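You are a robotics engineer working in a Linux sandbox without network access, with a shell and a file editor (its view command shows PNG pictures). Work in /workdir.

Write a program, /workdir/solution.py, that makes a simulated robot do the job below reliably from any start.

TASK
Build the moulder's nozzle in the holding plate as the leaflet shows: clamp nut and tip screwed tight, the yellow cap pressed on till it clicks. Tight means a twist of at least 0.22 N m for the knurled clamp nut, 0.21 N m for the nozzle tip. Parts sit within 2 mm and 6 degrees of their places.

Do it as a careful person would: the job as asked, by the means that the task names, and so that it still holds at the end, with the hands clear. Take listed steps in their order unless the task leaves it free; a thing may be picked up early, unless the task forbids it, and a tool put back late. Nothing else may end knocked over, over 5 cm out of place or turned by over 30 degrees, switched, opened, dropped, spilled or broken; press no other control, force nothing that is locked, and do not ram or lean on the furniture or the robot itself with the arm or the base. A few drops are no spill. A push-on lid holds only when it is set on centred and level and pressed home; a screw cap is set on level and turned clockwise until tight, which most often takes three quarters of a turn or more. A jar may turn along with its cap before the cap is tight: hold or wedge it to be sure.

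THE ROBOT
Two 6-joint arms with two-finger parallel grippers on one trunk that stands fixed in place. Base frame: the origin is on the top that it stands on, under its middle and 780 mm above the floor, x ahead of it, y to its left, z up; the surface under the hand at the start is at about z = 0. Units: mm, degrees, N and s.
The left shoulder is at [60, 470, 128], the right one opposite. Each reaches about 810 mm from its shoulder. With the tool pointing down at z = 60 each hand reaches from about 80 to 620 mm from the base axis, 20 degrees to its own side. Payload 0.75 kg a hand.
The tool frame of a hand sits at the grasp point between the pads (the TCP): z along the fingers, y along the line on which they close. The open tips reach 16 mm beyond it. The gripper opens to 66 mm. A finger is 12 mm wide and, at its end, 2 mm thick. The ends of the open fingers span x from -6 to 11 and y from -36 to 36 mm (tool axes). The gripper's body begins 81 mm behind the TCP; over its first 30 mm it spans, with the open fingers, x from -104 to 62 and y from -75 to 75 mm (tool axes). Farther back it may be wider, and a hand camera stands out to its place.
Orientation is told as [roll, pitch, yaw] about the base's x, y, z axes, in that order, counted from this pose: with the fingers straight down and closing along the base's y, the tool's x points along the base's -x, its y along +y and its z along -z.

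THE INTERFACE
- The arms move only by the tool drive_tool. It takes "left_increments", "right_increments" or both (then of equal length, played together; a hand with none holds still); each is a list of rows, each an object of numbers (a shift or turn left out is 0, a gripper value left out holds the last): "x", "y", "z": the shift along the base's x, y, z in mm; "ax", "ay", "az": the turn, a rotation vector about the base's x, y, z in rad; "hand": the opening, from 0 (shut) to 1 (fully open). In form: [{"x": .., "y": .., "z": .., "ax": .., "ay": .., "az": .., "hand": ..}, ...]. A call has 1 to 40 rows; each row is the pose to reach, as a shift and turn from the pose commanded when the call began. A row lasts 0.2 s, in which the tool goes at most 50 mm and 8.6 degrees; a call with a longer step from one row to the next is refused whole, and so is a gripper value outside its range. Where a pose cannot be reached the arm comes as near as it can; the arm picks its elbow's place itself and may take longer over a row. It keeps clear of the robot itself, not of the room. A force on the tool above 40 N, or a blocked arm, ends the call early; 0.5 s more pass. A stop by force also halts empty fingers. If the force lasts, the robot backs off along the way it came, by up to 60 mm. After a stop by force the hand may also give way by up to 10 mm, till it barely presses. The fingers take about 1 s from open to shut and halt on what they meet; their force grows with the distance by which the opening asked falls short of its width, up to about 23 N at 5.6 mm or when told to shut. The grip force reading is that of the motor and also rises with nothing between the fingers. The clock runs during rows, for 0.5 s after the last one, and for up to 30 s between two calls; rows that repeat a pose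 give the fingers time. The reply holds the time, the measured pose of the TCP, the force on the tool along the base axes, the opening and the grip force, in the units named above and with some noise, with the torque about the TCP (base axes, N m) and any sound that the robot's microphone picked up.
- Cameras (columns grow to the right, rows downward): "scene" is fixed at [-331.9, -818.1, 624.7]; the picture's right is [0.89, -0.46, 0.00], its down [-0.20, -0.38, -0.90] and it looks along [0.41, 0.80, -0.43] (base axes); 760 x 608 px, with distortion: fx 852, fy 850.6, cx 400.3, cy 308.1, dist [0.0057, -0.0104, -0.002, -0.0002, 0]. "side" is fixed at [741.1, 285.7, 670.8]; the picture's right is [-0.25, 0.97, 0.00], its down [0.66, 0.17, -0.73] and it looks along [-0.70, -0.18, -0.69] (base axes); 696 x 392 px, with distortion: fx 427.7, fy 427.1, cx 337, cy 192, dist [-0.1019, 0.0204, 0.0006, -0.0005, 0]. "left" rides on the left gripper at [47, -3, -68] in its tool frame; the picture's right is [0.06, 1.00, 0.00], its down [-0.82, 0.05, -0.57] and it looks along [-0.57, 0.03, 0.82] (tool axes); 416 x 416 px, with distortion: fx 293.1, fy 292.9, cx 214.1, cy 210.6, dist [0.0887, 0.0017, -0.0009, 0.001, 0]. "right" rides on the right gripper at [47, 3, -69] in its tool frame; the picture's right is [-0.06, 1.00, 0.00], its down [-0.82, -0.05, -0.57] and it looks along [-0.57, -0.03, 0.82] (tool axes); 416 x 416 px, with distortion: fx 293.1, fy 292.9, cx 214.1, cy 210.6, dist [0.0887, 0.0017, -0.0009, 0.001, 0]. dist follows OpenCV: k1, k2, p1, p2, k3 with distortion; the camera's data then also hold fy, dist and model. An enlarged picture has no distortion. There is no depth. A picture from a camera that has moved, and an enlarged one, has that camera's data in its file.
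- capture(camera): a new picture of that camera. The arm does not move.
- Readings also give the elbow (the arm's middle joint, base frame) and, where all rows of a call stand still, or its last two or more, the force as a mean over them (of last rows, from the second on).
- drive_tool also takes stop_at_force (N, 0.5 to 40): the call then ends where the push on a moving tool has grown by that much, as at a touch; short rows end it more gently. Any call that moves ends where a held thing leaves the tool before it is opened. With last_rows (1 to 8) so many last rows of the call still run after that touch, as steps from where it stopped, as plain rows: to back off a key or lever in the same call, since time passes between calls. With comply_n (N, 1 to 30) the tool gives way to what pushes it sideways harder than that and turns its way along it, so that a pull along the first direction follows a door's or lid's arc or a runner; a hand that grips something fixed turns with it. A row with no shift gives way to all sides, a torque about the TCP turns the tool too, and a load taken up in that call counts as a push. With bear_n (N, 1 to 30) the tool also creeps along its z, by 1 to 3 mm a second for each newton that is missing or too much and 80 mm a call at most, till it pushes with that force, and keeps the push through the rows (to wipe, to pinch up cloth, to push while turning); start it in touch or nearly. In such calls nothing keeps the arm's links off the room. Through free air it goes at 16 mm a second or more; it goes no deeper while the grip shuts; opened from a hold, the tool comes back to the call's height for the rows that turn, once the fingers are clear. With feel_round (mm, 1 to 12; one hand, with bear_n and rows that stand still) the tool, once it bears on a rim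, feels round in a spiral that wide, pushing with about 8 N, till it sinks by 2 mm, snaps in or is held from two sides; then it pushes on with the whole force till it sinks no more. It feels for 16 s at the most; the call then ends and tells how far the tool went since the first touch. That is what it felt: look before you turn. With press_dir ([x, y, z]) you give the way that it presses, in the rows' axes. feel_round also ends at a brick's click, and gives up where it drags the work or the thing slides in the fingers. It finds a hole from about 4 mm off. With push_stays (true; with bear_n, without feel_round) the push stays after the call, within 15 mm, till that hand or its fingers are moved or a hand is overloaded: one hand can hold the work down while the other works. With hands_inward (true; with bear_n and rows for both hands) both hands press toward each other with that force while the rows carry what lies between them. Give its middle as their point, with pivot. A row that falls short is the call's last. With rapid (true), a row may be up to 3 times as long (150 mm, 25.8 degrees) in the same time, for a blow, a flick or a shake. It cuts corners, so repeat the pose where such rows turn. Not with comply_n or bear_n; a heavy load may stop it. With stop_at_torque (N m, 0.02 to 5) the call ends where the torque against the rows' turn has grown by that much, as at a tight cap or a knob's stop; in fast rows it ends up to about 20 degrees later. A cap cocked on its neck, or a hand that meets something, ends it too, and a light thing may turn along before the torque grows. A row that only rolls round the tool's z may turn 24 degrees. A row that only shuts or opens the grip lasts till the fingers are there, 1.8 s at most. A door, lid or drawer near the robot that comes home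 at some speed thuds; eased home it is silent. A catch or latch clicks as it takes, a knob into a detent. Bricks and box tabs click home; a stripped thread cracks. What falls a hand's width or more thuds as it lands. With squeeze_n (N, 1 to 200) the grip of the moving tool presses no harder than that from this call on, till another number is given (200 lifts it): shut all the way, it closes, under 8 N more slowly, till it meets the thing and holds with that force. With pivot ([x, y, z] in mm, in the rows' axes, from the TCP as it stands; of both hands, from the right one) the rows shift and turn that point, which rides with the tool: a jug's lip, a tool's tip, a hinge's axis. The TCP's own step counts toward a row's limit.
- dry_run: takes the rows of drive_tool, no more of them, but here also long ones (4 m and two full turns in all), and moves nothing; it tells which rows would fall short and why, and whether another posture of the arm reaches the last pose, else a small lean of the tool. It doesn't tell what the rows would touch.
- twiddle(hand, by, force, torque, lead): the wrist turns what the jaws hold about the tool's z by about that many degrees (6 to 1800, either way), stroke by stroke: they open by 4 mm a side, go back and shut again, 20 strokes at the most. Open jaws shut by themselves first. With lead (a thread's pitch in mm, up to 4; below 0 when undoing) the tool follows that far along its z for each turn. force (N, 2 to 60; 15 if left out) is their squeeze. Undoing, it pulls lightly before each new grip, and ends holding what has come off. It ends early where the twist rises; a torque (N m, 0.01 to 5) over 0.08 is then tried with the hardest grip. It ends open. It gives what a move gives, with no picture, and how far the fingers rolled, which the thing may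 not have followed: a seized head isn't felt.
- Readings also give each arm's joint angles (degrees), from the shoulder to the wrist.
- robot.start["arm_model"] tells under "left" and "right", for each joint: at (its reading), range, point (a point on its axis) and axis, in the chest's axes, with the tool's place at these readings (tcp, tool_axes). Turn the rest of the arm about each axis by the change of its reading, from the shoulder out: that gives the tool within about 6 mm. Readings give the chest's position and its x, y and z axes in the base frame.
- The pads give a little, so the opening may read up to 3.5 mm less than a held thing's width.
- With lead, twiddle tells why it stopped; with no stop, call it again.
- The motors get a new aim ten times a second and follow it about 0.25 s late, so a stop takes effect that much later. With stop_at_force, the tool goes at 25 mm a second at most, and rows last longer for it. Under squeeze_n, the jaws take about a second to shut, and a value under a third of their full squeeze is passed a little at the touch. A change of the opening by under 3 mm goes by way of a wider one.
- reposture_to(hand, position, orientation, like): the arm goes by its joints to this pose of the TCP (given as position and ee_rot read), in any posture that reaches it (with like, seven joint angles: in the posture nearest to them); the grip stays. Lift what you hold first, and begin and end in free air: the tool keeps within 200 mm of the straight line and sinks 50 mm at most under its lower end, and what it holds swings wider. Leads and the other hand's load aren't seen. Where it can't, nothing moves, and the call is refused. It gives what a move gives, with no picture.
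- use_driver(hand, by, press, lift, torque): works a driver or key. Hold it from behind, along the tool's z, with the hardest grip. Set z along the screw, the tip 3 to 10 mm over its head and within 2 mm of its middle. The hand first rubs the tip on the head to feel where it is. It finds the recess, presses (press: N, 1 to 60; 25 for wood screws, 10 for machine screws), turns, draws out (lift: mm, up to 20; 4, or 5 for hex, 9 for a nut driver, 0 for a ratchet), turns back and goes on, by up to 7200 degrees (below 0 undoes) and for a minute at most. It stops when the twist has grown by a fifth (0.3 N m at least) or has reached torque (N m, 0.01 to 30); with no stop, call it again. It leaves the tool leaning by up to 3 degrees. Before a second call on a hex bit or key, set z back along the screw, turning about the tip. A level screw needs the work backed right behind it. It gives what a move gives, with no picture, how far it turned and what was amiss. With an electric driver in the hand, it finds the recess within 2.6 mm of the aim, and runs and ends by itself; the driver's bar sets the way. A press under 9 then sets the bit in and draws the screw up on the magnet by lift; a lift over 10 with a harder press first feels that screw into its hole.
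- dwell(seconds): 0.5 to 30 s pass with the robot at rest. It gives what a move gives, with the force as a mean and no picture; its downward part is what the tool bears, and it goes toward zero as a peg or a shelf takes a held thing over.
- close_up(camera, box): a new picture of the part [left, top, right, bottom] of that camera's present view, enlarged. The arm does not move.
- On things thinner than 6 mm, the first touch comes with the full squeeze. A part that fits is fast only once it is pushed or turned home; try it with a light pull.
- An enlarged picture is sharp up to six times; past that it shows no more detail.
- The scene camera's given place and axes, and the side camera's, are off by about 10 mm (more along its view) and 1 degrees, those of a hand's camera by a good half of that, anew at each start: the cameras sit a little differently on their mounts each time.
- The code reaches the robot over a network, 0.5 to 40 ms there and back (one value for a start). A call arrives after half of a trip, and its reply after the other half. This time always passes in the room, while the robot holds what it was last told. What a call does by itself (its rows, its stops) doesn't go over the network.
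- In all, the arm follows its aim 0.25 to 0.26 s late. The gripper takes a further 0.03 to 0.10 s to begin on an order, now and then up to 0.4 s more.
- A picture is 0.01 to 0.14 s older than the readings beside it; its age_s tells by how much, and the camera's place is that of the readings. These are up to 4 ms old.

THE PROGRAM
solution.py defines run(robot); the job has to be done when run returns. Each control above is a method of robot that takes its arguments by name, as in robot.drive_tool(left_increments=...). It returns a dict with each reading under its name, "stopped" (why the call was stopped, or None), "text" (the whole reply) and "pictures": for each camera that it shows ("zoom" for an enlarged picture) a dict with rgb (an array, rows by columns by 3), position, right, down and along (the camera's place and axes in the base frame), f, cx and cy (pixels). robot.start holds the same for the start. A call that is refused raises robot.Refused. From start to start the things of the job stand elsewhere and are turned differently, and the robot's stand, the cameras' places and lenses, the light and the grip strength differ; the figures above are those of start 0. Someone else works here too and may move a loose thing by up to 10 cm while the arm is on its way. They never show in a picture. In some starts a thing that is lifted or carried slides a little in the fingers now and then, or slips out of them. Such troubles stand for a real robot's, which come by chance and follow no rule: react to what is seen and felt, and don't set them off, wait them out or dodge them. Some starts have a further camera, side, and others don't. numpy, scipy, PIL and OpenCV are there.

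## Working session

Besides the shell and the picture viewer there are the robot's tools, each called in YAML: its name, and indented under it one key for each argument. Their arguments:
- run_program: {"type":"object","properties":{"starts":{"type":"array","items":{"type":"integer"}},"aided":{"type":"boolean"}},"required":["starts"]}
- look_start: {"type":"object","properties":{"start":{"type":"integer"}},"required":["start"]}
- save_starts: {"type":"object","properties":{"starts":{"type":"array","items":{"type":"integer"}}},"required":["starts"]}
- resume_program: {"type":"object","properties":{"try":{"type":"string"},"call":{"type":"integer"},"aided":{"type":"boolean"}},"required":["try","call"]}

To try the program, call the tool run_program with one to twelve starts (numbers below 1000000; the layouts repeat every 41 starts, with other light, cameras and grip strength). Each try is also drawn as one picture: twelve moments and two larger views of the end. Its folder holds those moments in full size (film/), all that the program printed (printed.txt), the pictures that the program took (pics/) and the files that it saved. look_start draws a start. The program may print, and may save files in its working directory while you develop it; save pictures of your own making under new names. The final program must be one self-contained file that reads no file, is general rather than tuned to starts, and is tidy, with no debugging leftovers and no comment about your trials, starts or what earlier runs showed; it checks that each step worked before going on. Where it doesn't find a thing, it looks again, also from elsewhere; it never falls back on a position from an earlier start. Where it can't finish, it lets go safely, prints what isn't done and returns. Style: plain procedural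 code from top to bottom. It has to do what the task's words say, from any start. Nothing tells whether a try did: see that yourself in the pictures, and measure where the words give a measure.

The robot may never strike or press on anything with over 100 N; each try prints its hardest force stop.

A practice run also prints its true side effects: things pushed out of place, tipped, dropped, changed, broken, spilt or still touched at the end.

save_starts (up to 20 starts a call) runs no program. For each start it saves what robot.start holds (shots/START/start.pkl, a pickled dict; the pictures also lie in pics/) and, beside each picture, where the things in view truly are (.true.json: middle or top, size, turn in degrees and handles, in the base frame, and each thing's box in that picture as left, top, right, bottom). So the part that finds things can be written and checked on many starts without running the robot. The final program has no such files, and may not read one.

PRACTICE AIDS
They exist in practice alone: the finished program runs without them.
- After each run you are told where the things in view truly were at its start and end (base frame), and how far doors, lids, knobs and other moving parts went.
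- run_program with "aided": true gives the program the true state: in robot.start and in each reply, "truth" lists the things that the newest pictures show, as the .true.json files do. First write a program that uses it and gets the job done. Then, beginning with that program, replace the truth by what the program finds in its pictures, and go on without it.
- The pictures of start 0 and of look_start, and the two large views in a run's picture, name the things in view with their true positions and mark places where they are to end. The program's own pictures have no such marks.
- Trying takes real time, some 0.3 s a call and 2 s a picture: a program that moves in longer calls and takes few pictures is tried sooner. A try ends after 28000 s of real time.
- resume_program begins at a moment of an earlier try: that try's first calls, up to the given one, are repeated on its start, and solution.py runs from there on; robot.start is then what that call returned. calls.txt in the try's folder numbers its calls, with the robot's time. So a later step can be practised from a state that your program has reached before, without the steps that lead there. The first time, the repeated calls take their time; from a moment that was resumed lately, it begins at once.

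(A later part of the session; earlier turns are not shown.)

View /workdir/dev/m2.png

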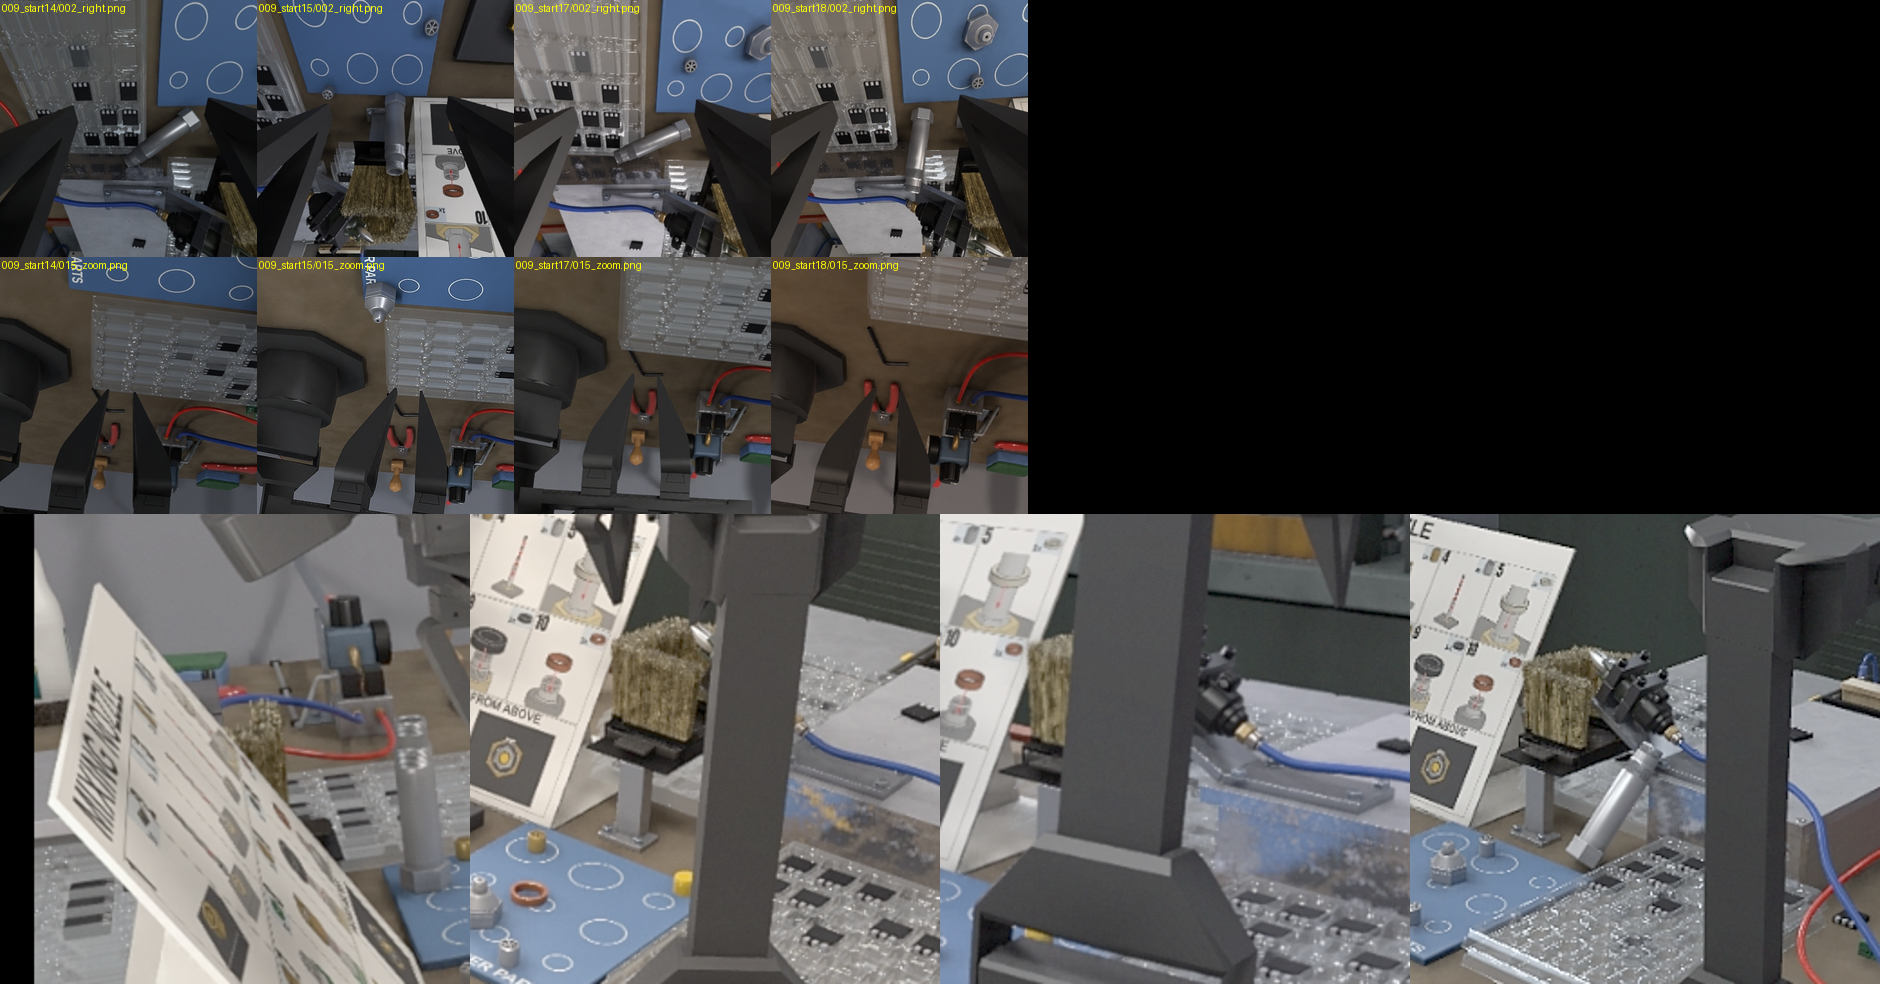

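```bash
cd /workdir && ls && ls src dev && wc -l src/*
```

```text
dev
pics
runs
shots
solution.py
src
start0
dev:
__pycache__
a.png
boxes.py
build.py
c1.py
c2.py
c3.py
c4.py
c5.py
c6.py
c7.py
c8.py
c9.py
closeups.pkl
cloud.npy
dv.py
f1.py
fric.py
h.py
kin.py
lib0.py
m1.png
m2.png
meas.py
mont.py
poses.pkl
sol.py
stats.py
study.py
study2.py
study3.py
stviews.pkl
t_e1.py
t_e2.py
t_e3.py
t_e4.py
t_e5.py
t_survey.py
truth.py
x.py

src:
10_arm.py
15_shapes.py
20_pictures.py
25_fitting.py
30_calibration.py
40_finding.py
  277 src/10_arm.py
  103 src/15_shapes.py
   65 src/20_pictures.py
   87 src/25_fitting.py
   96 src/30_calibration.py
   16 src/40_finding.py
  644 total
```

```bash
cd /workdir && cat src/00* src/10_arm.py src/15_shapes.py 2>/dev/null
```

```text
"""Build the moulder's mixing nozzle in its holding plate, as the leaflet shows.

The arms first calibrate themselves from their own pictures of the bench. Each part is then found
by fitting its drawing to the pictures, set upright if need be, fitted, and checked.
Lengths are in mm and angles in radians, unless a name says otherwise. A pose is (place, axes).
"""
from itertools import combinations, product
from types import SimpleNamespace

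import cv2
import numpy as np
from scipy.optimize import least_squares
from scipy.spatial.distance import cdist
from scipy.spatial.transform import Rotation

DEG = np.pi / 180
X, Y, Z = np.eye(3)
DOWN = np.diag([-1.0, 1.0, -1.0])

# ---------------------------------------------------------------- geometry


def unit(v):
    return v / (np.linalg.norm(v, axis=-1, keepdims=True) + 1e-12)


def length(v):
    return np.linalg.norm(v, axis=-1)


def turn(vector):
    """The rotation matrix of a rotation vector."""
    return cv2.Rodrigues(np.asarray(vector, float))[0]


def turn_between(axes_from, axes_to):
    return Rotation.from_matrix(axes_to @ axes_from.T).as_rotvec()


def angle_between(a, b):
    return np.arccos(np.clip(unit(a) @ unit(b), -1, 1))


def swing(a, b):
    """The smallest rotation that takes direction a to direction b."""
    return turn(unit(np.cross(a, b) + 1e-9 * X) * angle_between(a, b))


def wrap(angle, period=2 * np.pi):
    return (angle + period / 2) % period - period / 2


def heading(v):
    return np.arctan2(v[1], v[0])


def chain(a, b):
    """Pose b, given in the frame a, as seen from outside."""
    return a[0] + a[1] @ b[0], a[1] @ b[1]


def inverse(pose):
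    return -pose[0] @ pose[1], pose[1].T


def shifted(pose, shift):
    return pose[0] + shift, pose[1]


def to_world(pose, points):
    return points @ pose[1].T + pose[0]


def to_local(pose, points):
    return (points - pose[0]) @ pose[1]


def tilt(pose):
    return angle_between(pose[1][:, 2], Z)


def hand_axes(yaw, pitch=0.0):
    """Fingers down; a positive pitch turns the hand camera toward the vertical."""
    return turn(Z * yaw) @ turn(Y * pitch) @ DOWN


# ---------------------------------------------------------------- the arms

UPPER_ARM, FOREARM, HAND, ELBOW_BEND = 305.85, 300.0, 199.7, 11.227 * DEG
JOINT_LOW = np.array([-170, -100, 24, -100, 22, -168]) * DEG
JOINT_HIGH = np.array([170, 68, 165, 100, 123, 168]) * DEG
FULL_OPENING = 66.0
FINGER_REACH = 16.0


def finger_points(opening, back, margin=0.0):
    """For each finger, points on its four edges at given distances back from its tip, in the tool's frame."""
    xs = -2.8 - margin - 0.36 * back, 8.5 + margin + 0.25 * back
    ys = opening / 2 - margin + 0.12 * back, opening / 2 + 2 + margin + 0.3 * back
    finger = np.concatenate([np.c_[x, y, FINGER_REACH - back] for x, y in product(xs, ys)])
    return np.array([finger, finger * [1, -1, 1]])


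def arm_pose(arm, q):
    """The tool's pose at the given joint angles."""
    waist = turn(Z * q[0])
    forearm = waist @ turn(Y * (q[1] + q[2]))
    axes = forearm @ turn(Z * q[3]) @ turn(Y * q[4]) @ turn(Z * q[5])
    elbow = arm.shoulder + waist @ turn(Y * (q[1] + ELBOW_BEND))[:, 2] * UPPER_ARM
    return elbow + forearm[:, 2] * FOREARM + axes[:, 2] * HAND, axes


def arm_joints(arm, pose):
    """The joint angles of a pose; the elbow comes out straight if the pose is too far."""
    wrist = pose[0] - pose[1][:, 2] * HAND - arm.shoulder
    bend = np.arccos(np.clip((wrist @ wrist - UPPER_ARM ** 2 - FOREARM ** 2) / (2 * UPPER_ARM * FOREARM), -1, 1))
    lean = np.arctan2(length(wrist[:2]), wrist[2])
    lean -= np.arctan2(FOREARM * np.sin(bend), UPPER_ARM + FOREARM * np.cos(bend))
    m = (turn(Z * heading(wrist)) @ turn(Y * (lean + bend))).T @ pose[1]
    return np.array([heading(wrist), lean - ELBOW_BEND, bend + ELBOW_BEND, heading(m[:, 2]),
                     np.arccos(np.clip(m[2, 2], -1, 1)), np.arctan2(m[2, 1], -m[2, 0])])


def levers(q):
    """How far out the wrist is from the shoulder and from the elbow, in metres."""
    fore = FOREARM * np.sin(q[1] + q[2])
    return np.array([UPPER_ARM * np.sin(q[1] + ELBOW_BEND) + fore, fore]) / 1000


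def joint_error(errors, q):
    """What the joints truly have beyond their readings: six offsets, and sag at shoulder and elbow."""
    return errors[:6] + np.r_[0, errors[6:8] * (levers(q) - 0.3), 0, 0, 0]


def tool_pose(arm):
    return arm_pose(arm, arm.q + joint_error(arm.errors, arm.q))


def readings_for(arm, pose):
    q = arm_joints(arm, pose)
    return q - joint_error(arm.errors, q)


def joint_room(arm, pose):
    """How far the nearest joint is from its limit; negative where the pose is out of reach."""
    q = readings_for(arm, pose)
    return min((q - JOINT_LOW).min(), (JOINT_HIGH - q).min())


def friction(q):
    """By how much each moving joint trails its command."""
    return np.array([0.19, 0.05 + 1.6 * abs(levers(q)[0]), 0.4, 0.19, 0.23, 0.18]) * DEG


def take_readings(job, reply):
    job.reply = reply
    for arm in job.arms:
        axes = Rotation.from_euler("xyz", reply[arm.side + "_ee_rot"], degrees=True).as_matrix() @ DOWN
        arm.q = arm_joints(arm, (np.array(reply[arm.side + "_position"]), axes))
        arm.opening = reply[arm.side + "_grip_width"]
        arm.force = np.array(reply[arm.side + "_force"])


def rows_through(arm, aims, opening):
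    """Rows that lead the command through the given joint angles, in steps that the robot accepts."""
    rows, last = [], arm.aim
    for aim in aims:
        a, b = arm_pose(arm, last), arm_pose(arm, aim)
        count = int(max(length(b[0] - a[0]) / 46, length(turn_between(a[1], b[1])) / (8.2 * DEG))) + 1
        rows += [last + (aim - last) * (k + 1) / count for k in range(count)]
        last = aim
    return rows


def play(job, aims, opening=None, **options):
    """Send each arm's command through its list of joint angles. Tells whether the rows ran to their end."""
    plans = [(arm, rows_through(arm, way, opening)) for arm, way in aims]
    count = max(len(rows) for _, rows in plans)
    for first in range(0, count, 40):
        call = {}
        for arm, rows in plans:
            start = arm_pose(arm, arm.aim)
            call[arm.side + "_increments"] = []
            for k in range(first, min(first + 40, count)):
                arm.aim = rows[min(k, len(rows) - 1)]
                place, axes = arm_pose(arm, arm.aim)
                step = np.r_[place - start[0], turn_between(start[1], axes)].round(5)
                row = dict(zip(("x", "y", "z", "ax", "ay", "az"), step.tolist()))
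                if opening is not None:
                    row["hand"] = float(np.clip(opening / FULL_OPENING, 0, 1))
                call[arm.side + "_increments"].append(row)
        take_readings(job, job.robot.drive_tool(**call, **options))
        if job.reply["stopped"]:
            for arm, _ in plans:
                arm.aim = arm.q
            return False
    return True


def lead(arm, way):
    """Commands that run ahead of a way of joint angles by the joints' friction, and the last direction of each."""
    aims, reached, direction = [], arm.q.copy(), np.zeros(6)
    for q in way:
        moving = abs(q - reached) > 0.02 * DEG
        direction = np.where(moving, np.sign(q - reached), direction)
        reached = np.where(moving, q, reached)
        aims.append(q + direction * friction(q))
    return aims, direction


def follow(job, ways, rest=1, touching=False, **options):
    """Move arms along ways of joint angles. In free air, where they end tells where the command is."""
    led = [(arm, arm.q, *lead(arm, way)) for arm, way in ways]
    done = play(job, [(arm, aims + aims[-1:] * rest) for arm, _, aims, _ in led], **options)
    for arm, before, _, direction in led:
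        band = friction(arm.q)
        if done and not touching:
            moved = (arm.q - before) * direction > 0.12 * DEG
            arm.aim = np.where(moved, arm.q + direction * band, np.clip(arm.aim, arm.q - band, arm.q + band))
    return done


def straight_way(arm, a, b, pace):
    """Joint angles along the straight line between two poses, pace mm apart."""
    rotation = turn_between(a[1], b[1])
    count = int(max(length(b[0] - a[0]) / pace, length(rotation) / (7 * DEG))) + 1
    return [readings_for(arm, (a[0] + (b[0] - a[0]) * s, turn(rotation * s) @ a[1]))
            for s in np.arange(1, count + 1) / count]


def joint_way(arm, a, b):
    """Joint angles from a to b, easing in and out."""
    middle = arm_pose(arm, (a + b) / 2)
    ends = [arm_pose(arm, a), arm_pose(arm, b)]
    far = sum(length(end[0] - middle[0]) for end in ends)
    round_by = sum(length(turn_between(end[1], middle[1])) for end in ends)
    count = int(max(far / 38, round_by / (7.2 * DEG))) + 2
    steps = np.r_[0.5, np.ones(count - 2), 0.5]
    return [a + (b - a) * s for s in np.cumsum(steps) / steps.sum()]


def glide(job, arm, pose, pace=12.0, **options):
    return follow(job, [(arm, straight_way(arm, tool_pose(arm), pose, pace))], **options)


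def settle(job, arm, pose, away, within=(0.8, 2.0), point=Z * 10, tries=7):
    """Bring a point of the tool to its place, within so much across and along the way in.

    The joints stick and jump on small moves, so the hand backs away and comes in again with a better aim."""
    way = straight_way(arm, shifted(pose, away), pose, 3.5)
    first = readings_for(arm, shifted(pose, away))
    ahead = np.clip((way[-1] - first) / (0.5 * DEG), -1, 1) * friction(first)
    aims = np.array([first - ahead] + [q + ahead for q in way + way[-1:]])
    for k in range(tries + 1):
        miss = to_world(pose, point) - to_world(tool_pose(arm), point)
        if length(np.cross(miss, unit(away))) < within[0] + 0.06 * k and abs(miss @ unit(away)) < within[1] + 0.1 * k:
            arm.aim = arm.q + ahead if k else arm.aim
            return True
        if k:
            aims += 0.5 * (readings_for(arm, shifted(pose, miss)) - way[-1]) + 0.2 * (way[-1] - arm.q)
        if k == tries or not play(job, [(arm, aims)]):
            return False


def set_fingers(job, arm, opening, **options):
    return play(job, [(arm, [arm.aim])], opening=opening, **options)


def new_arm(start, side):
    seen = start["pictures"][side]
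    axes = Rotation.from_euler("xyz", start[side + "_ee_rot"], degrees=True).as_matrix() @ DOWN
    mount = chain(inverse((np.array(start[side + "_position"]), axes)), camera_pose(seen))
    shoulder = np.array(start["chest position"]) + start["arm_model"][side]["point"][1]
    return SimpleNamespace(side=side, shoulder=shoulder, errors=np.zeros(8), mount=mount, given_mount=mount, lens=seen,
                           holds=None)


# ---------------------------------------------------------------- the parts, drawn from the foot up


def turned(outer, inner=(), hexagon=False):
    """A round or hexagonal piece; outer and inner list (width, height) pairs. A hexagon has a corner along y."""
    outer, inner = (np.array(profile, float).reshape(-1, 2) * [0.5, 1] for profile in (outer, inner))
    return SimpleNamespace(outer=outer, inner=inner, hexagon=hexagon, box=None)


def block(low, high):
    return SimpleNamespace(box=np.array([low, high], float))


def depth_in(pieces, points):
    """About how far points lie inside the pieces; negative outside."""
    x, y, z = np.moveaxis(points, -1, 0)
    deepest = np.full(z.shape, -1e3)
    for piece in pieces:
        if piece.box is not None:
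            depth = np.minimum(points - piece.box[0], piece.box[1] - points).min(-1)
        else:
            r = np.maximum(abs(x), abs(x) / 2 + abs(y) * 0.866) if piece.hexagon else np.hypot(x, y)
            radii, heights = piece.outer.T
            depth = np.minimum(np.interp(z, heights, radii) - r, np.minimum(z - heights[0], heights[-1] - z))
            if len(piece.inner):
                depth = np.minimum(depth, r - np.interp(z, *piece.inner.T[::-1], left=-99))
        deepest = np.maximum(deepest, depth)
    return deepest


def along(a, b, spacing=2.0):
    """Rows of a point and the direction there, along a straight edge."""
    count = int(np.clip(length(b - a) / spacing, 1, 30))
    return np.c_[a + np.outer((np.arange(count) + 0.5) / count, b - a), np.tile(unit(b - a), (count, 1))]


def around(radius, height, angles):
    return np.c_[radius * np.cos(angles), radius * np.sin(angles), np.full(len(angles), height)]


def evenly(count):
    return np.arange(count) * 2 * np.pi / count


def sharp_edges(piece):
    if piece.box is not None:
        corners = np.array(list(product(*piece.box.T)))
        return [along(a, b) for a, b in combinations(corners, 2) if np.count_nonzero(a - b) == 1]
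    edges = []
    for profile in piece.outer, piece.inner:
        if piece.hexagon:
            rims = [around(r / 0.866, z, evenly(6) + np.pi / 2) for r, z in profile]
            edges += [along(a, b) for rim in rims for a, b in zip(rim, np.roll(rim, 1, 0))]
            edges += [along(a, b) for low, high in zip(rims, rims[1:]) for a, b in zip(low, high)]
        else:
            edges += [np.c_[around(r, z, evenly(40)), around(1, 0, evenly(40) + np.pi / 2)] for r, z in profile]
    return edges


def outline(kind, eye):
    """The edges of a kind of thing, with the flanks that its round pieces show to an eye in its own frame."""
    edges = [kind.edges]
    for piece in kind.pieces:
        if piece.box is None and not piece.hexagon:
            for (r0, z0), (r1, z1) in zip(piece.outer, piece.outer[1:]):
                cosine = (r0 + (r1 - r0) * (eye[2] - z0) / max(z1 - z0, 0.1)) / (length(eye[:2]) + 1e-6)
                if z1 - z0 > 3 and abs(cosine) < 1:
                    angles = heading(eye) + np.arccos(cosine) * np.array([-1, 1])
                    edges += [along(a, b, 1.5) for a, b in zip(around(r0, z0, angles), around(r1, z1, angles))]
    return np.concatenate(edges)


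def new_kind(name, colour, *pieces, **more):
    kind = SimpleNamespace(name=name, colour=colour, pieces=pieces, **more)
    kind.edges = np.concatenate([edge for piece in pieces for edge in sharp_edges(piece)])
    kind.height = kind.edges[:, 2].max()
    kind.radius = pieces[0].outer[:, 0].max() if pieces[0].box is None else 0
    return kind


def ring(width, height, bore, bevel=1.0):
    return turned([(width, 0), (width, height)], [(bore, bevel), (bore, height - bevel), (bore + 2 * bevel, height)])


PLATE = new_kind("holding plate", "brass", turned([(52.5, 20), (52.5, 32)], [(33.2, 20), (33.2, 30.5), (36.2, 32)], True),
                 block((-70, -55, 0), (70, 55, 20)))
BODY = new_kind("nozzle body", "steel",
                turned([(28, 18), (28, 96), (27, 96), (27, 110), (23, 110), (23, 127.2), (21.4, 128)], [(17.2, 127), (19.1, 128)]),
                turned([(32, 0), (32, 18)], hexagon=True))
FILTER = new_kind("melt filter", "brass", turned([(13.8, 0), (16, 1.1), (16, 14.9), (13.8, 16)]))
ELEMENT = new_kind("mixing element", "steel", turned([(13.8, 0), (16, 1.1), (16, 16.9), (13.8, 18)]))
INSULATOR = new_kind("insulating ring", "white", ring(42, 9, 29))
BAND = new_kind("heater band", "brass", ring(40, 20, 29), block((-7, 19, 3), (7, 28, 17)))
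SENSOR = new_kind("sensor ring", "green", ring(38, 9, 29), block((-2, 18, 2.5), (2, 29, 6.5)))
NUT = new_kind("knurled clamp nut", "black", turned([(46, 0), (46, 10.5), (43, 12)], [(27.5, 1), (27.5, 11), (29.5, 12)]))
SEAL = new_kind("copper sealing ring", "copper", ring(30, 8, 24))
TIP = new_kind("nozzle tip", "steel", turned([(32, 0), (32, 15)], hexagon=True),
               turned([(31.5, 15), (19.5, 25.5), (12, 25.5), (12, 34), (8, 36)]))
CAP = new_kind("tip cap", "yellow", turned([(18, 0), (18, 15)]))
MATS = new_kind("mats", "blue", block((0, -284, 0), (218, -100.5, 8)), block((0, 96.5, 0), (218, 284, 8)))
KINDS = [PLATE, BODY, FILTER, ELEMENT, INSULATOR, BAND, SENSOR, NUT, SEAL, TIP, CAP]
```

```bash
cd /workdir && cat src/20_pictures.py src/25_fitting.py src/30_calibration.py src/40_finding.py
```

```text
# ---------------------------------------------------------------- pictures


def camera_pose(picture):
    u, _, v = np.linalg.svd(np.array([picture["right"], picture["down"], picture["along"]]).T)
    return np.array(picture["position"]), u @ v


def new_view(arm, picture):
    rgb = np.ascontiguousarray(picture["rgb"], np.uint8)
    f, cx, cy = picture["f"], picture["cx"], picture["cy"]
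    if "dist" in picture:
        lens = np.array([[f, 0, cx], [0, picture["fy"], cy], [0, 0, 1]])
        maps = cv2.initUndistortRectifyMap(lens, np.array(picture["dist"], float), None,
                                           np.array([[f, 0, cx], [0, f, cy], [0, 0, 1]]), rgb.shape[1::-1], cv2.CV_32F)
        rgb = cv2.remap(rgb, *maps, cv2.INTER_CUBIC, borderMode=cv2.BORDER_REPLICATE)
    view = SimpleNamespace(arm=arm, q=arm.q, opening=arm.opening, rgb=rgb, f=f, centre=np.array([cx, cy]), distances=None)
    place_view(view)
    return view


def place_view(view):
    view.tool = arm_pose(view.arm, view.q + joint_error(view.arm.errors, view.q))
    view.pose = chain(view.tool, view.arm.mount)


def wide_view(job, arm):
    return new_view(arm, job.robot.capture(camera=arm.side)["pictures"][arm.side])


def close_view(job, arm, point, radius):
    """An enlarged picture of what lies within radius of a point."""
    lens = arm.lens
    size = min(lens["rgb"].shape[:2])
    local = to_local(chain(tool_pose(arm), arm.mount), point)
    depth = max(local[2], 10.0)
    half = np.clip(lens["f"] * radius * length(local) / depth ** 2, size / 12, size / 2)
    middle = np.clip(local[:2] / depth * lens["f"] + [lens["cx"], lens["cy"]], half, size - half)
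    box = np.r_[middle - half, middle + half].round().astype(int).tolist()
    return new_view(arm, job.robot.close_up(camera=arm.side, box=box)["pictures"]["zoom"])


def project(view, points):
    local = to_local(view.pose, points)
    return local[..., :2] / np.maximum(local[..., 2:], 1.0) * view.f + view.centre


def sight_lines(view, pixels):
    """Unit directions, in the camera's axes, of the lines of sight through pixels."""
    flat = (pixels - view.centre) / view.f
    return unit(np.concatenate([flat, np.ones_like(flat[..., :1])], -1))


def sample(image, pixels):
    """The image's values at pixels (any shape by 2), between pixels too."""
    flat = pixels.reshape(-1, 2).astype(np.float32)
    grid = np.concatenate([flat, np.zeros((256 - len(flat) % 256, 2), np.float32)]).reshape(-1, 256, 2)
    values = cv2.remap(image, grid, None, cv2.INTER_LINEAR, borderMode=cv2.BORDER_REPLICATE)
    return values.reshape(-1, *image.shape[2:])[:len(flat)].reshape(pixels.shape[:-1] + image.shape[2:])


def in_frame(view, pixels, margin=5):
    return np.all((pixels > margin) & (pixels < np.array(view.rgb.shape[1::-1]) - 1 - margin), -1)


# ---------------------------------------------------------------- fitting drawings to pictures

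DIRECTIONS = 12
CHANCE = np.random.default_rng(0)


def past_fingers(view, margin):
    """A mask of the pixels that the fingers, grown by a margin, leave free."""
    mask = np.ones(view.rgb.shape[:2], np.uint8)
    for finger in finger_points(view.opening, np.array([-margin, 55, 85]), margin):
        finger = to_world(view.tool, finger)
        corners = project(view, finger[to_local(view.pose, finger)[:, 2] > 4])
        cv2.fillConvexPoly(mask, cv2.convexHull(corners.astype(np.int32)), 0)
    return mask


def edge_distances(view):
    """For each direction, how far every pixel is from an edge that runs that way, in quarter pixels."""
    if view.distances is None:
        smooth = cv2.GaussianBlur(np.sqrt(view.rgb.astype(np.float32) + 10), (0, 0), 0.7 if view.f < 400 else 1.3)
        dx, dy = (cv2.Sobel(smooth, cv2.CV_32F, *order) * 100 for order in ((1, 0), (0, 1)))
        channel = (dx ** 2 + dy ** 2).argmax(-1)[..., None]
        dx, dy = (np.take_along_axis(d, channel, -1)[..., 0] for d in (dx, dy))
        grain = np.percentile(np.hypot(dx, dy), 35) + 3
        edges = cv2.Canny(dx.astype(np.int16), dy.astype(np.int16), 2.5 * grain, 4 * grain, L2gradient=True) > 0
        runs = np.arctan2(dx, -dy)
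        maps = [cv2.distanceTransform(np.uint8(~(edges & (abs(wrap(runs - angle, np.pi)) < 17 * DEG))), cv2.DIST_L2, 5)
                for angle in evenly(DIRECTIONS) / 2]
        view.distances = np.uint8(np.minimum(maps, 63) * 4)
    return view.distances


def in_sight(view, points, things):
    """Which points lie in the picture and are hidden neither by the fingers nor by the things."""
    pixels = project(view, points)
    seen = in_frame(view, pixels) & (sample(past_fingers(view, 0.6), pixels) > 0)
    steps = np.r_[np.arange(0.8, 30, 1.5), np.arange(32, 150, 6)]
    rays = points[:, None] + unit(view.pose[0] - points)[:, None] * steps[:, None]
    for kind, pose in things:
        seen &= depth_in(kind.pieces, to_local(pose, rays)).max(1) < 0.08
    return seen


def seen_edges(view, kind, pose, others):
    """The points of a thing's edges that a view shows, in the thing's frame, and their directions in the picture."""
    edges = outline(kind, to_local(pose, view.pose[0]))
    edges = edges[in_sight(view, to_world(pose, edges[:, :3]), [(kind, pose), *others])]
    run = project(view, to_world(pose, edges[:, :3] + 0.1 * edges[:, 3:])) - project(view, to_world(pose, edges[:, :3]))
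    return edges[:, :3], np.round(heading(run.T) / np.pi * DIRECTIONS).astype(int) % DIRECTIONS


def edge_match(view, points, directions, tolerance):
    """From 0 to 1 for each point: how near it lies to an edge of its direction."""
    pixel = length(points.reshape(-1, 3)[0] - view.pose[0]) / view.f
    worth = 1 / (1 + (np.arange(256, dtype=np.float32) / 4 / max(tolerance / pixel, 1.0)) ** 2)
    at = np.clip(project(view, points) + 0.5, 0, len(view.rgb) - 1).astype(np.int32)
    return worth[edge_distances(view)[directions, at[..., 1], at[..., 0]]]


def fit(kind, pose, views, spread, axes=np.eye(3), others=(), tolerance=0.2, crowd=300, rounds=14):
    """The pose near a given one at which a drawing best matches the views, and the share of it that does.

    spread tells how far it may shift along and turn about the given axes, in mm and degrees."""
    middle = Z * kind.height / 2
    spread = np.array(spread) * [1, 1, 1, DEG, DEG, DEG]

    def poses(trials):
        turns = Rotation.from_rotvec((trials * spread)[:, 3:] @ axes.T).as_matrix() @ pose[1]
        return to_world(pose, middle) + (trials * spread)[:, :3] @ axes.T - turns @ middle, turns

    mean, scatter, best, share = np.zeros(6), np.eye(6), pose, 0.0
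    for k, leeway in enumerate(np.maximum(tolerance, 0.3 * spread[:3].max() * 0.7 ** np.arange(rounds))):
        trials = np.r_[[mean], CHANCE.multivariate_normal(mean, scatter, crowd * (3 if k == 0 else 1))]
        places, turns = poses(trials)
        total, count = np.zeros(len(trials)), 1
        for view in views:
            points, directions = seen_edges(view, kind, (places[0], turns[0]), others)
            if len(points):
                total += edge_match(view, points @ turns.transpose(0, 2, 1) + places[:, None], directions, leeway).sum(1)
                count += len(points)
        order = np.argsort(0.002 * (trials ** 2).sum(1) - total / count)[:crowd // 10]
        best, share = (places[order[0]], turns[order[0]]), total[order[0]] / max(count, 30)
        steps = trials[order] - mean
        mean, scatter = trials[order].mean(0), 0.8 * steps.T @ steps / len(steps) + 0.1 * scatter
    return best, share


# ---------------------------------------------------------------- self-calibration

MAT_TOP = 8.0
MAP_CORNER, MAP_SHAPE = np.array([-60.0, -440.0]), (560, 1060)


def map_points(level):
    """The points of the bench map, one to a millimetre, at a height."""
    cells = np.indices(MAP_SHAPE).transpose(1, 2, 0) + MAP_CORNER
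    return np.dstack([cells, np.broadcast_to(level, MAP_SHAPE)]).astype(np.float32)


def top_view(view, points):
    """The view as seen from straight above, and where it shows the bench."""
    pixels = project(view, points).astype(np.float32)
    near = length(points - view.pose[0]) < 1.6 * view.pose[0][2]
    shown = cv2.remap(past_fingers(view, 3.0), pixels, None, cv2.INTER_NEAREST) > 0
    return cv2.remap(view.rgb, pixels, None, cv2.INTER_CUBIC), shown & near & in_frame(view, pixels)


def is_blue(rgb):
    r, g, b = np.moveaxis(rgb.astype(np.float32), -1, 0)
    return (b > 1.35 * r + 6) & (b > 1.08 * g)


def landmarks(view, points):
    rgb, shown = top_view(view, points)
    grey = cv2.cvtColor(rgb, cv2.COLOR_RGB2GRAY)
    sift = cv2.SIFT_create(contrastThreshold=0.02, enable_precise_upscale=True)
    found = sift.detect(grey, cv2.erode(shown.astype(np.uint8), np.ones((13, 13))))
    found = [cv2.KeyPoint(*at, size, 0) for at, size in {(k.pt, k.size) for k in found if k.size < 16}]
    if len(found) < 8:
        return None
    found, looks = sift.compute(grey, found)
    at = np.array([k.pt for k in found])
    places = np.c_[at[:, ::-1] + MAP_CORNER, np.full(len(at), MAT_TOP)]
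    on_mat = sample(cv2.blur(is_blue(rgb).astype(np.float32), (15, 15)), at) > 0.4
    return SimpleNamespace(places=places, looks=looks, on_mat=on_mat, lines=sight_lines(view, project(view, places)))


def shared_landmarks(views, gate):
    """Rows of: two views, a landmark's line of sight in each, and whether it seems printed on a mat."""
    points = map_points(MAT_TOP)
    marks = [landmarks(view, points) for view in views]
    rows = [np.zeros((0, 9))]
    for (i, a), (j, b) in combinations([(i, m) for i, m in enumerate(marks) if m], 2):
        unlike = np.where(cdist(a.places, b.places) < gate, cdist(a.looks, b.looks), 400.0)
        best = unlike.argmin(1)
        first, second = np.sort(unlike, 1)[:, :2].T
        sure = np.flatnonzero((first < 0.75 * second) & (first < 220) & (unlike.argmin(0)[best] == np.arange(len(best))))
        if len(sure) >= 5:
            sure = sure[np.linspace(0, len(sure) - 1, min(len(sure), 50)).astype(int)]
            rows.append(np.c_[np.tile([i, j], (len(sure), 1)), a.lines[sure], b.lines[best[sure]], a.on_mat[sure]])
    return np.concatenate(rows)


def landmark_gaps(views, shared):
    """By how much the two lines of sight to each landmark miss each other, in space and at the mats' height."""
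    places, axes = (np.array([view.pose[k] for view in views]) for k in (0, 1))
    i, j = shared[:, :2].T.astype(int)
    a, b = np.einsum("nij,nj->ni", axes[i], shared[:, 2:5]), np.einsum("nij,nj->ni", axes[j], shared[:, 5:8])
    flat = places[i] + a * (MAT_TOP - places[i, 2:]) / a[:, 2:] - places[j] - b * (MAT_TOP - places[j, 2:]) / b[:, 2:]
    base = places[j] - places[i]
    return np.sum(flat * unit(np.cross(base, a + b)), 1), flat[:, :2]


def calibrate(job, views):
    """Find the joints' errors and the cameras' mounts from landmarks that several views share."""
    spread = np.tile(np.r_[np.array([1.5, 2, 2, 3, 2, 2, 2, 2]) * DEG, 3.5, 3.5, 9, np.full(3, 0.5 * DEG)], 2)

    def adopt(guess):
        for arm, values in zip(job.arms, (guess * spread).reshape(2, -1)):
            arm.errors = values[:8]
            arm.mount = chain(arm.given_mount, (values[8:11], turn(values[11:])))
        for view in views:
            place_view(view)

    def misfit(guess):
        adopt(guess)
        spatial, flat = landmark_gaps(views, shared)
        return np.r_[spatial * weight * ~printed, (flat * (weight * printed)[:, None]).ravel(), guess]

    guess = np.zeros(len(spread))
    adopt(guess)
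    for gate, scales in ((110, (20, 10, 5, 2.5)), (30, (2, 1, 0.7))):
        shared = shared_landmarks(views, gate)
        for scale in scales:
            spatial, flat = landmark_gaps(views, shared)
            printed = (shared[:, 8] > 0) & (length(flat) < 3 * scale)
            weight = 1 / np.hypot(scale, np.where(printed, length(flat), spatial))
            guess = least_squares(misfit, guess, max_nfev=4).x
            adopt(guess)
    job.cal = (shared, printed, *landmark_gaps(views, shared))
    return printed.sum() > 100 and np.median(length(flat[printed])) < 1.5


# ---------------------------------------------------------------- finding things


def find_mats(views):
    """The pose of the two blue mats, which the bench's furniture is laid out by."""
    points, votes = map_points(MAT_TOP), np.zeros(MAP_SHAPE, np.float32)
    for view in views:
        rgb, shown = top_view(view, points)
        votes += shown * (is_blue(rgb) - 0.5)
    corner = np.array([-20, -304, 4])
    pattern = depth_in(MATS.pieces, np.indices((258, 608, 1)).transpose(1, 2, 3, 0)[:, :, 0] + corner) > 0
    at = cv2.minMaxLoc(cv2.matchTemplate(np.sign(votes), np.float32(pattern - 0.5), cv2.TM_CCORR))[3]
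    guess = np.r_[MAP_CORNER + at[::-1] - corner[:2], 0], np.eye(3)
    return fit(MATS, guess, views, (3, 3, 0, 0, 0, 1), tolerance=0.6, crowd=100, rounds=8)
```

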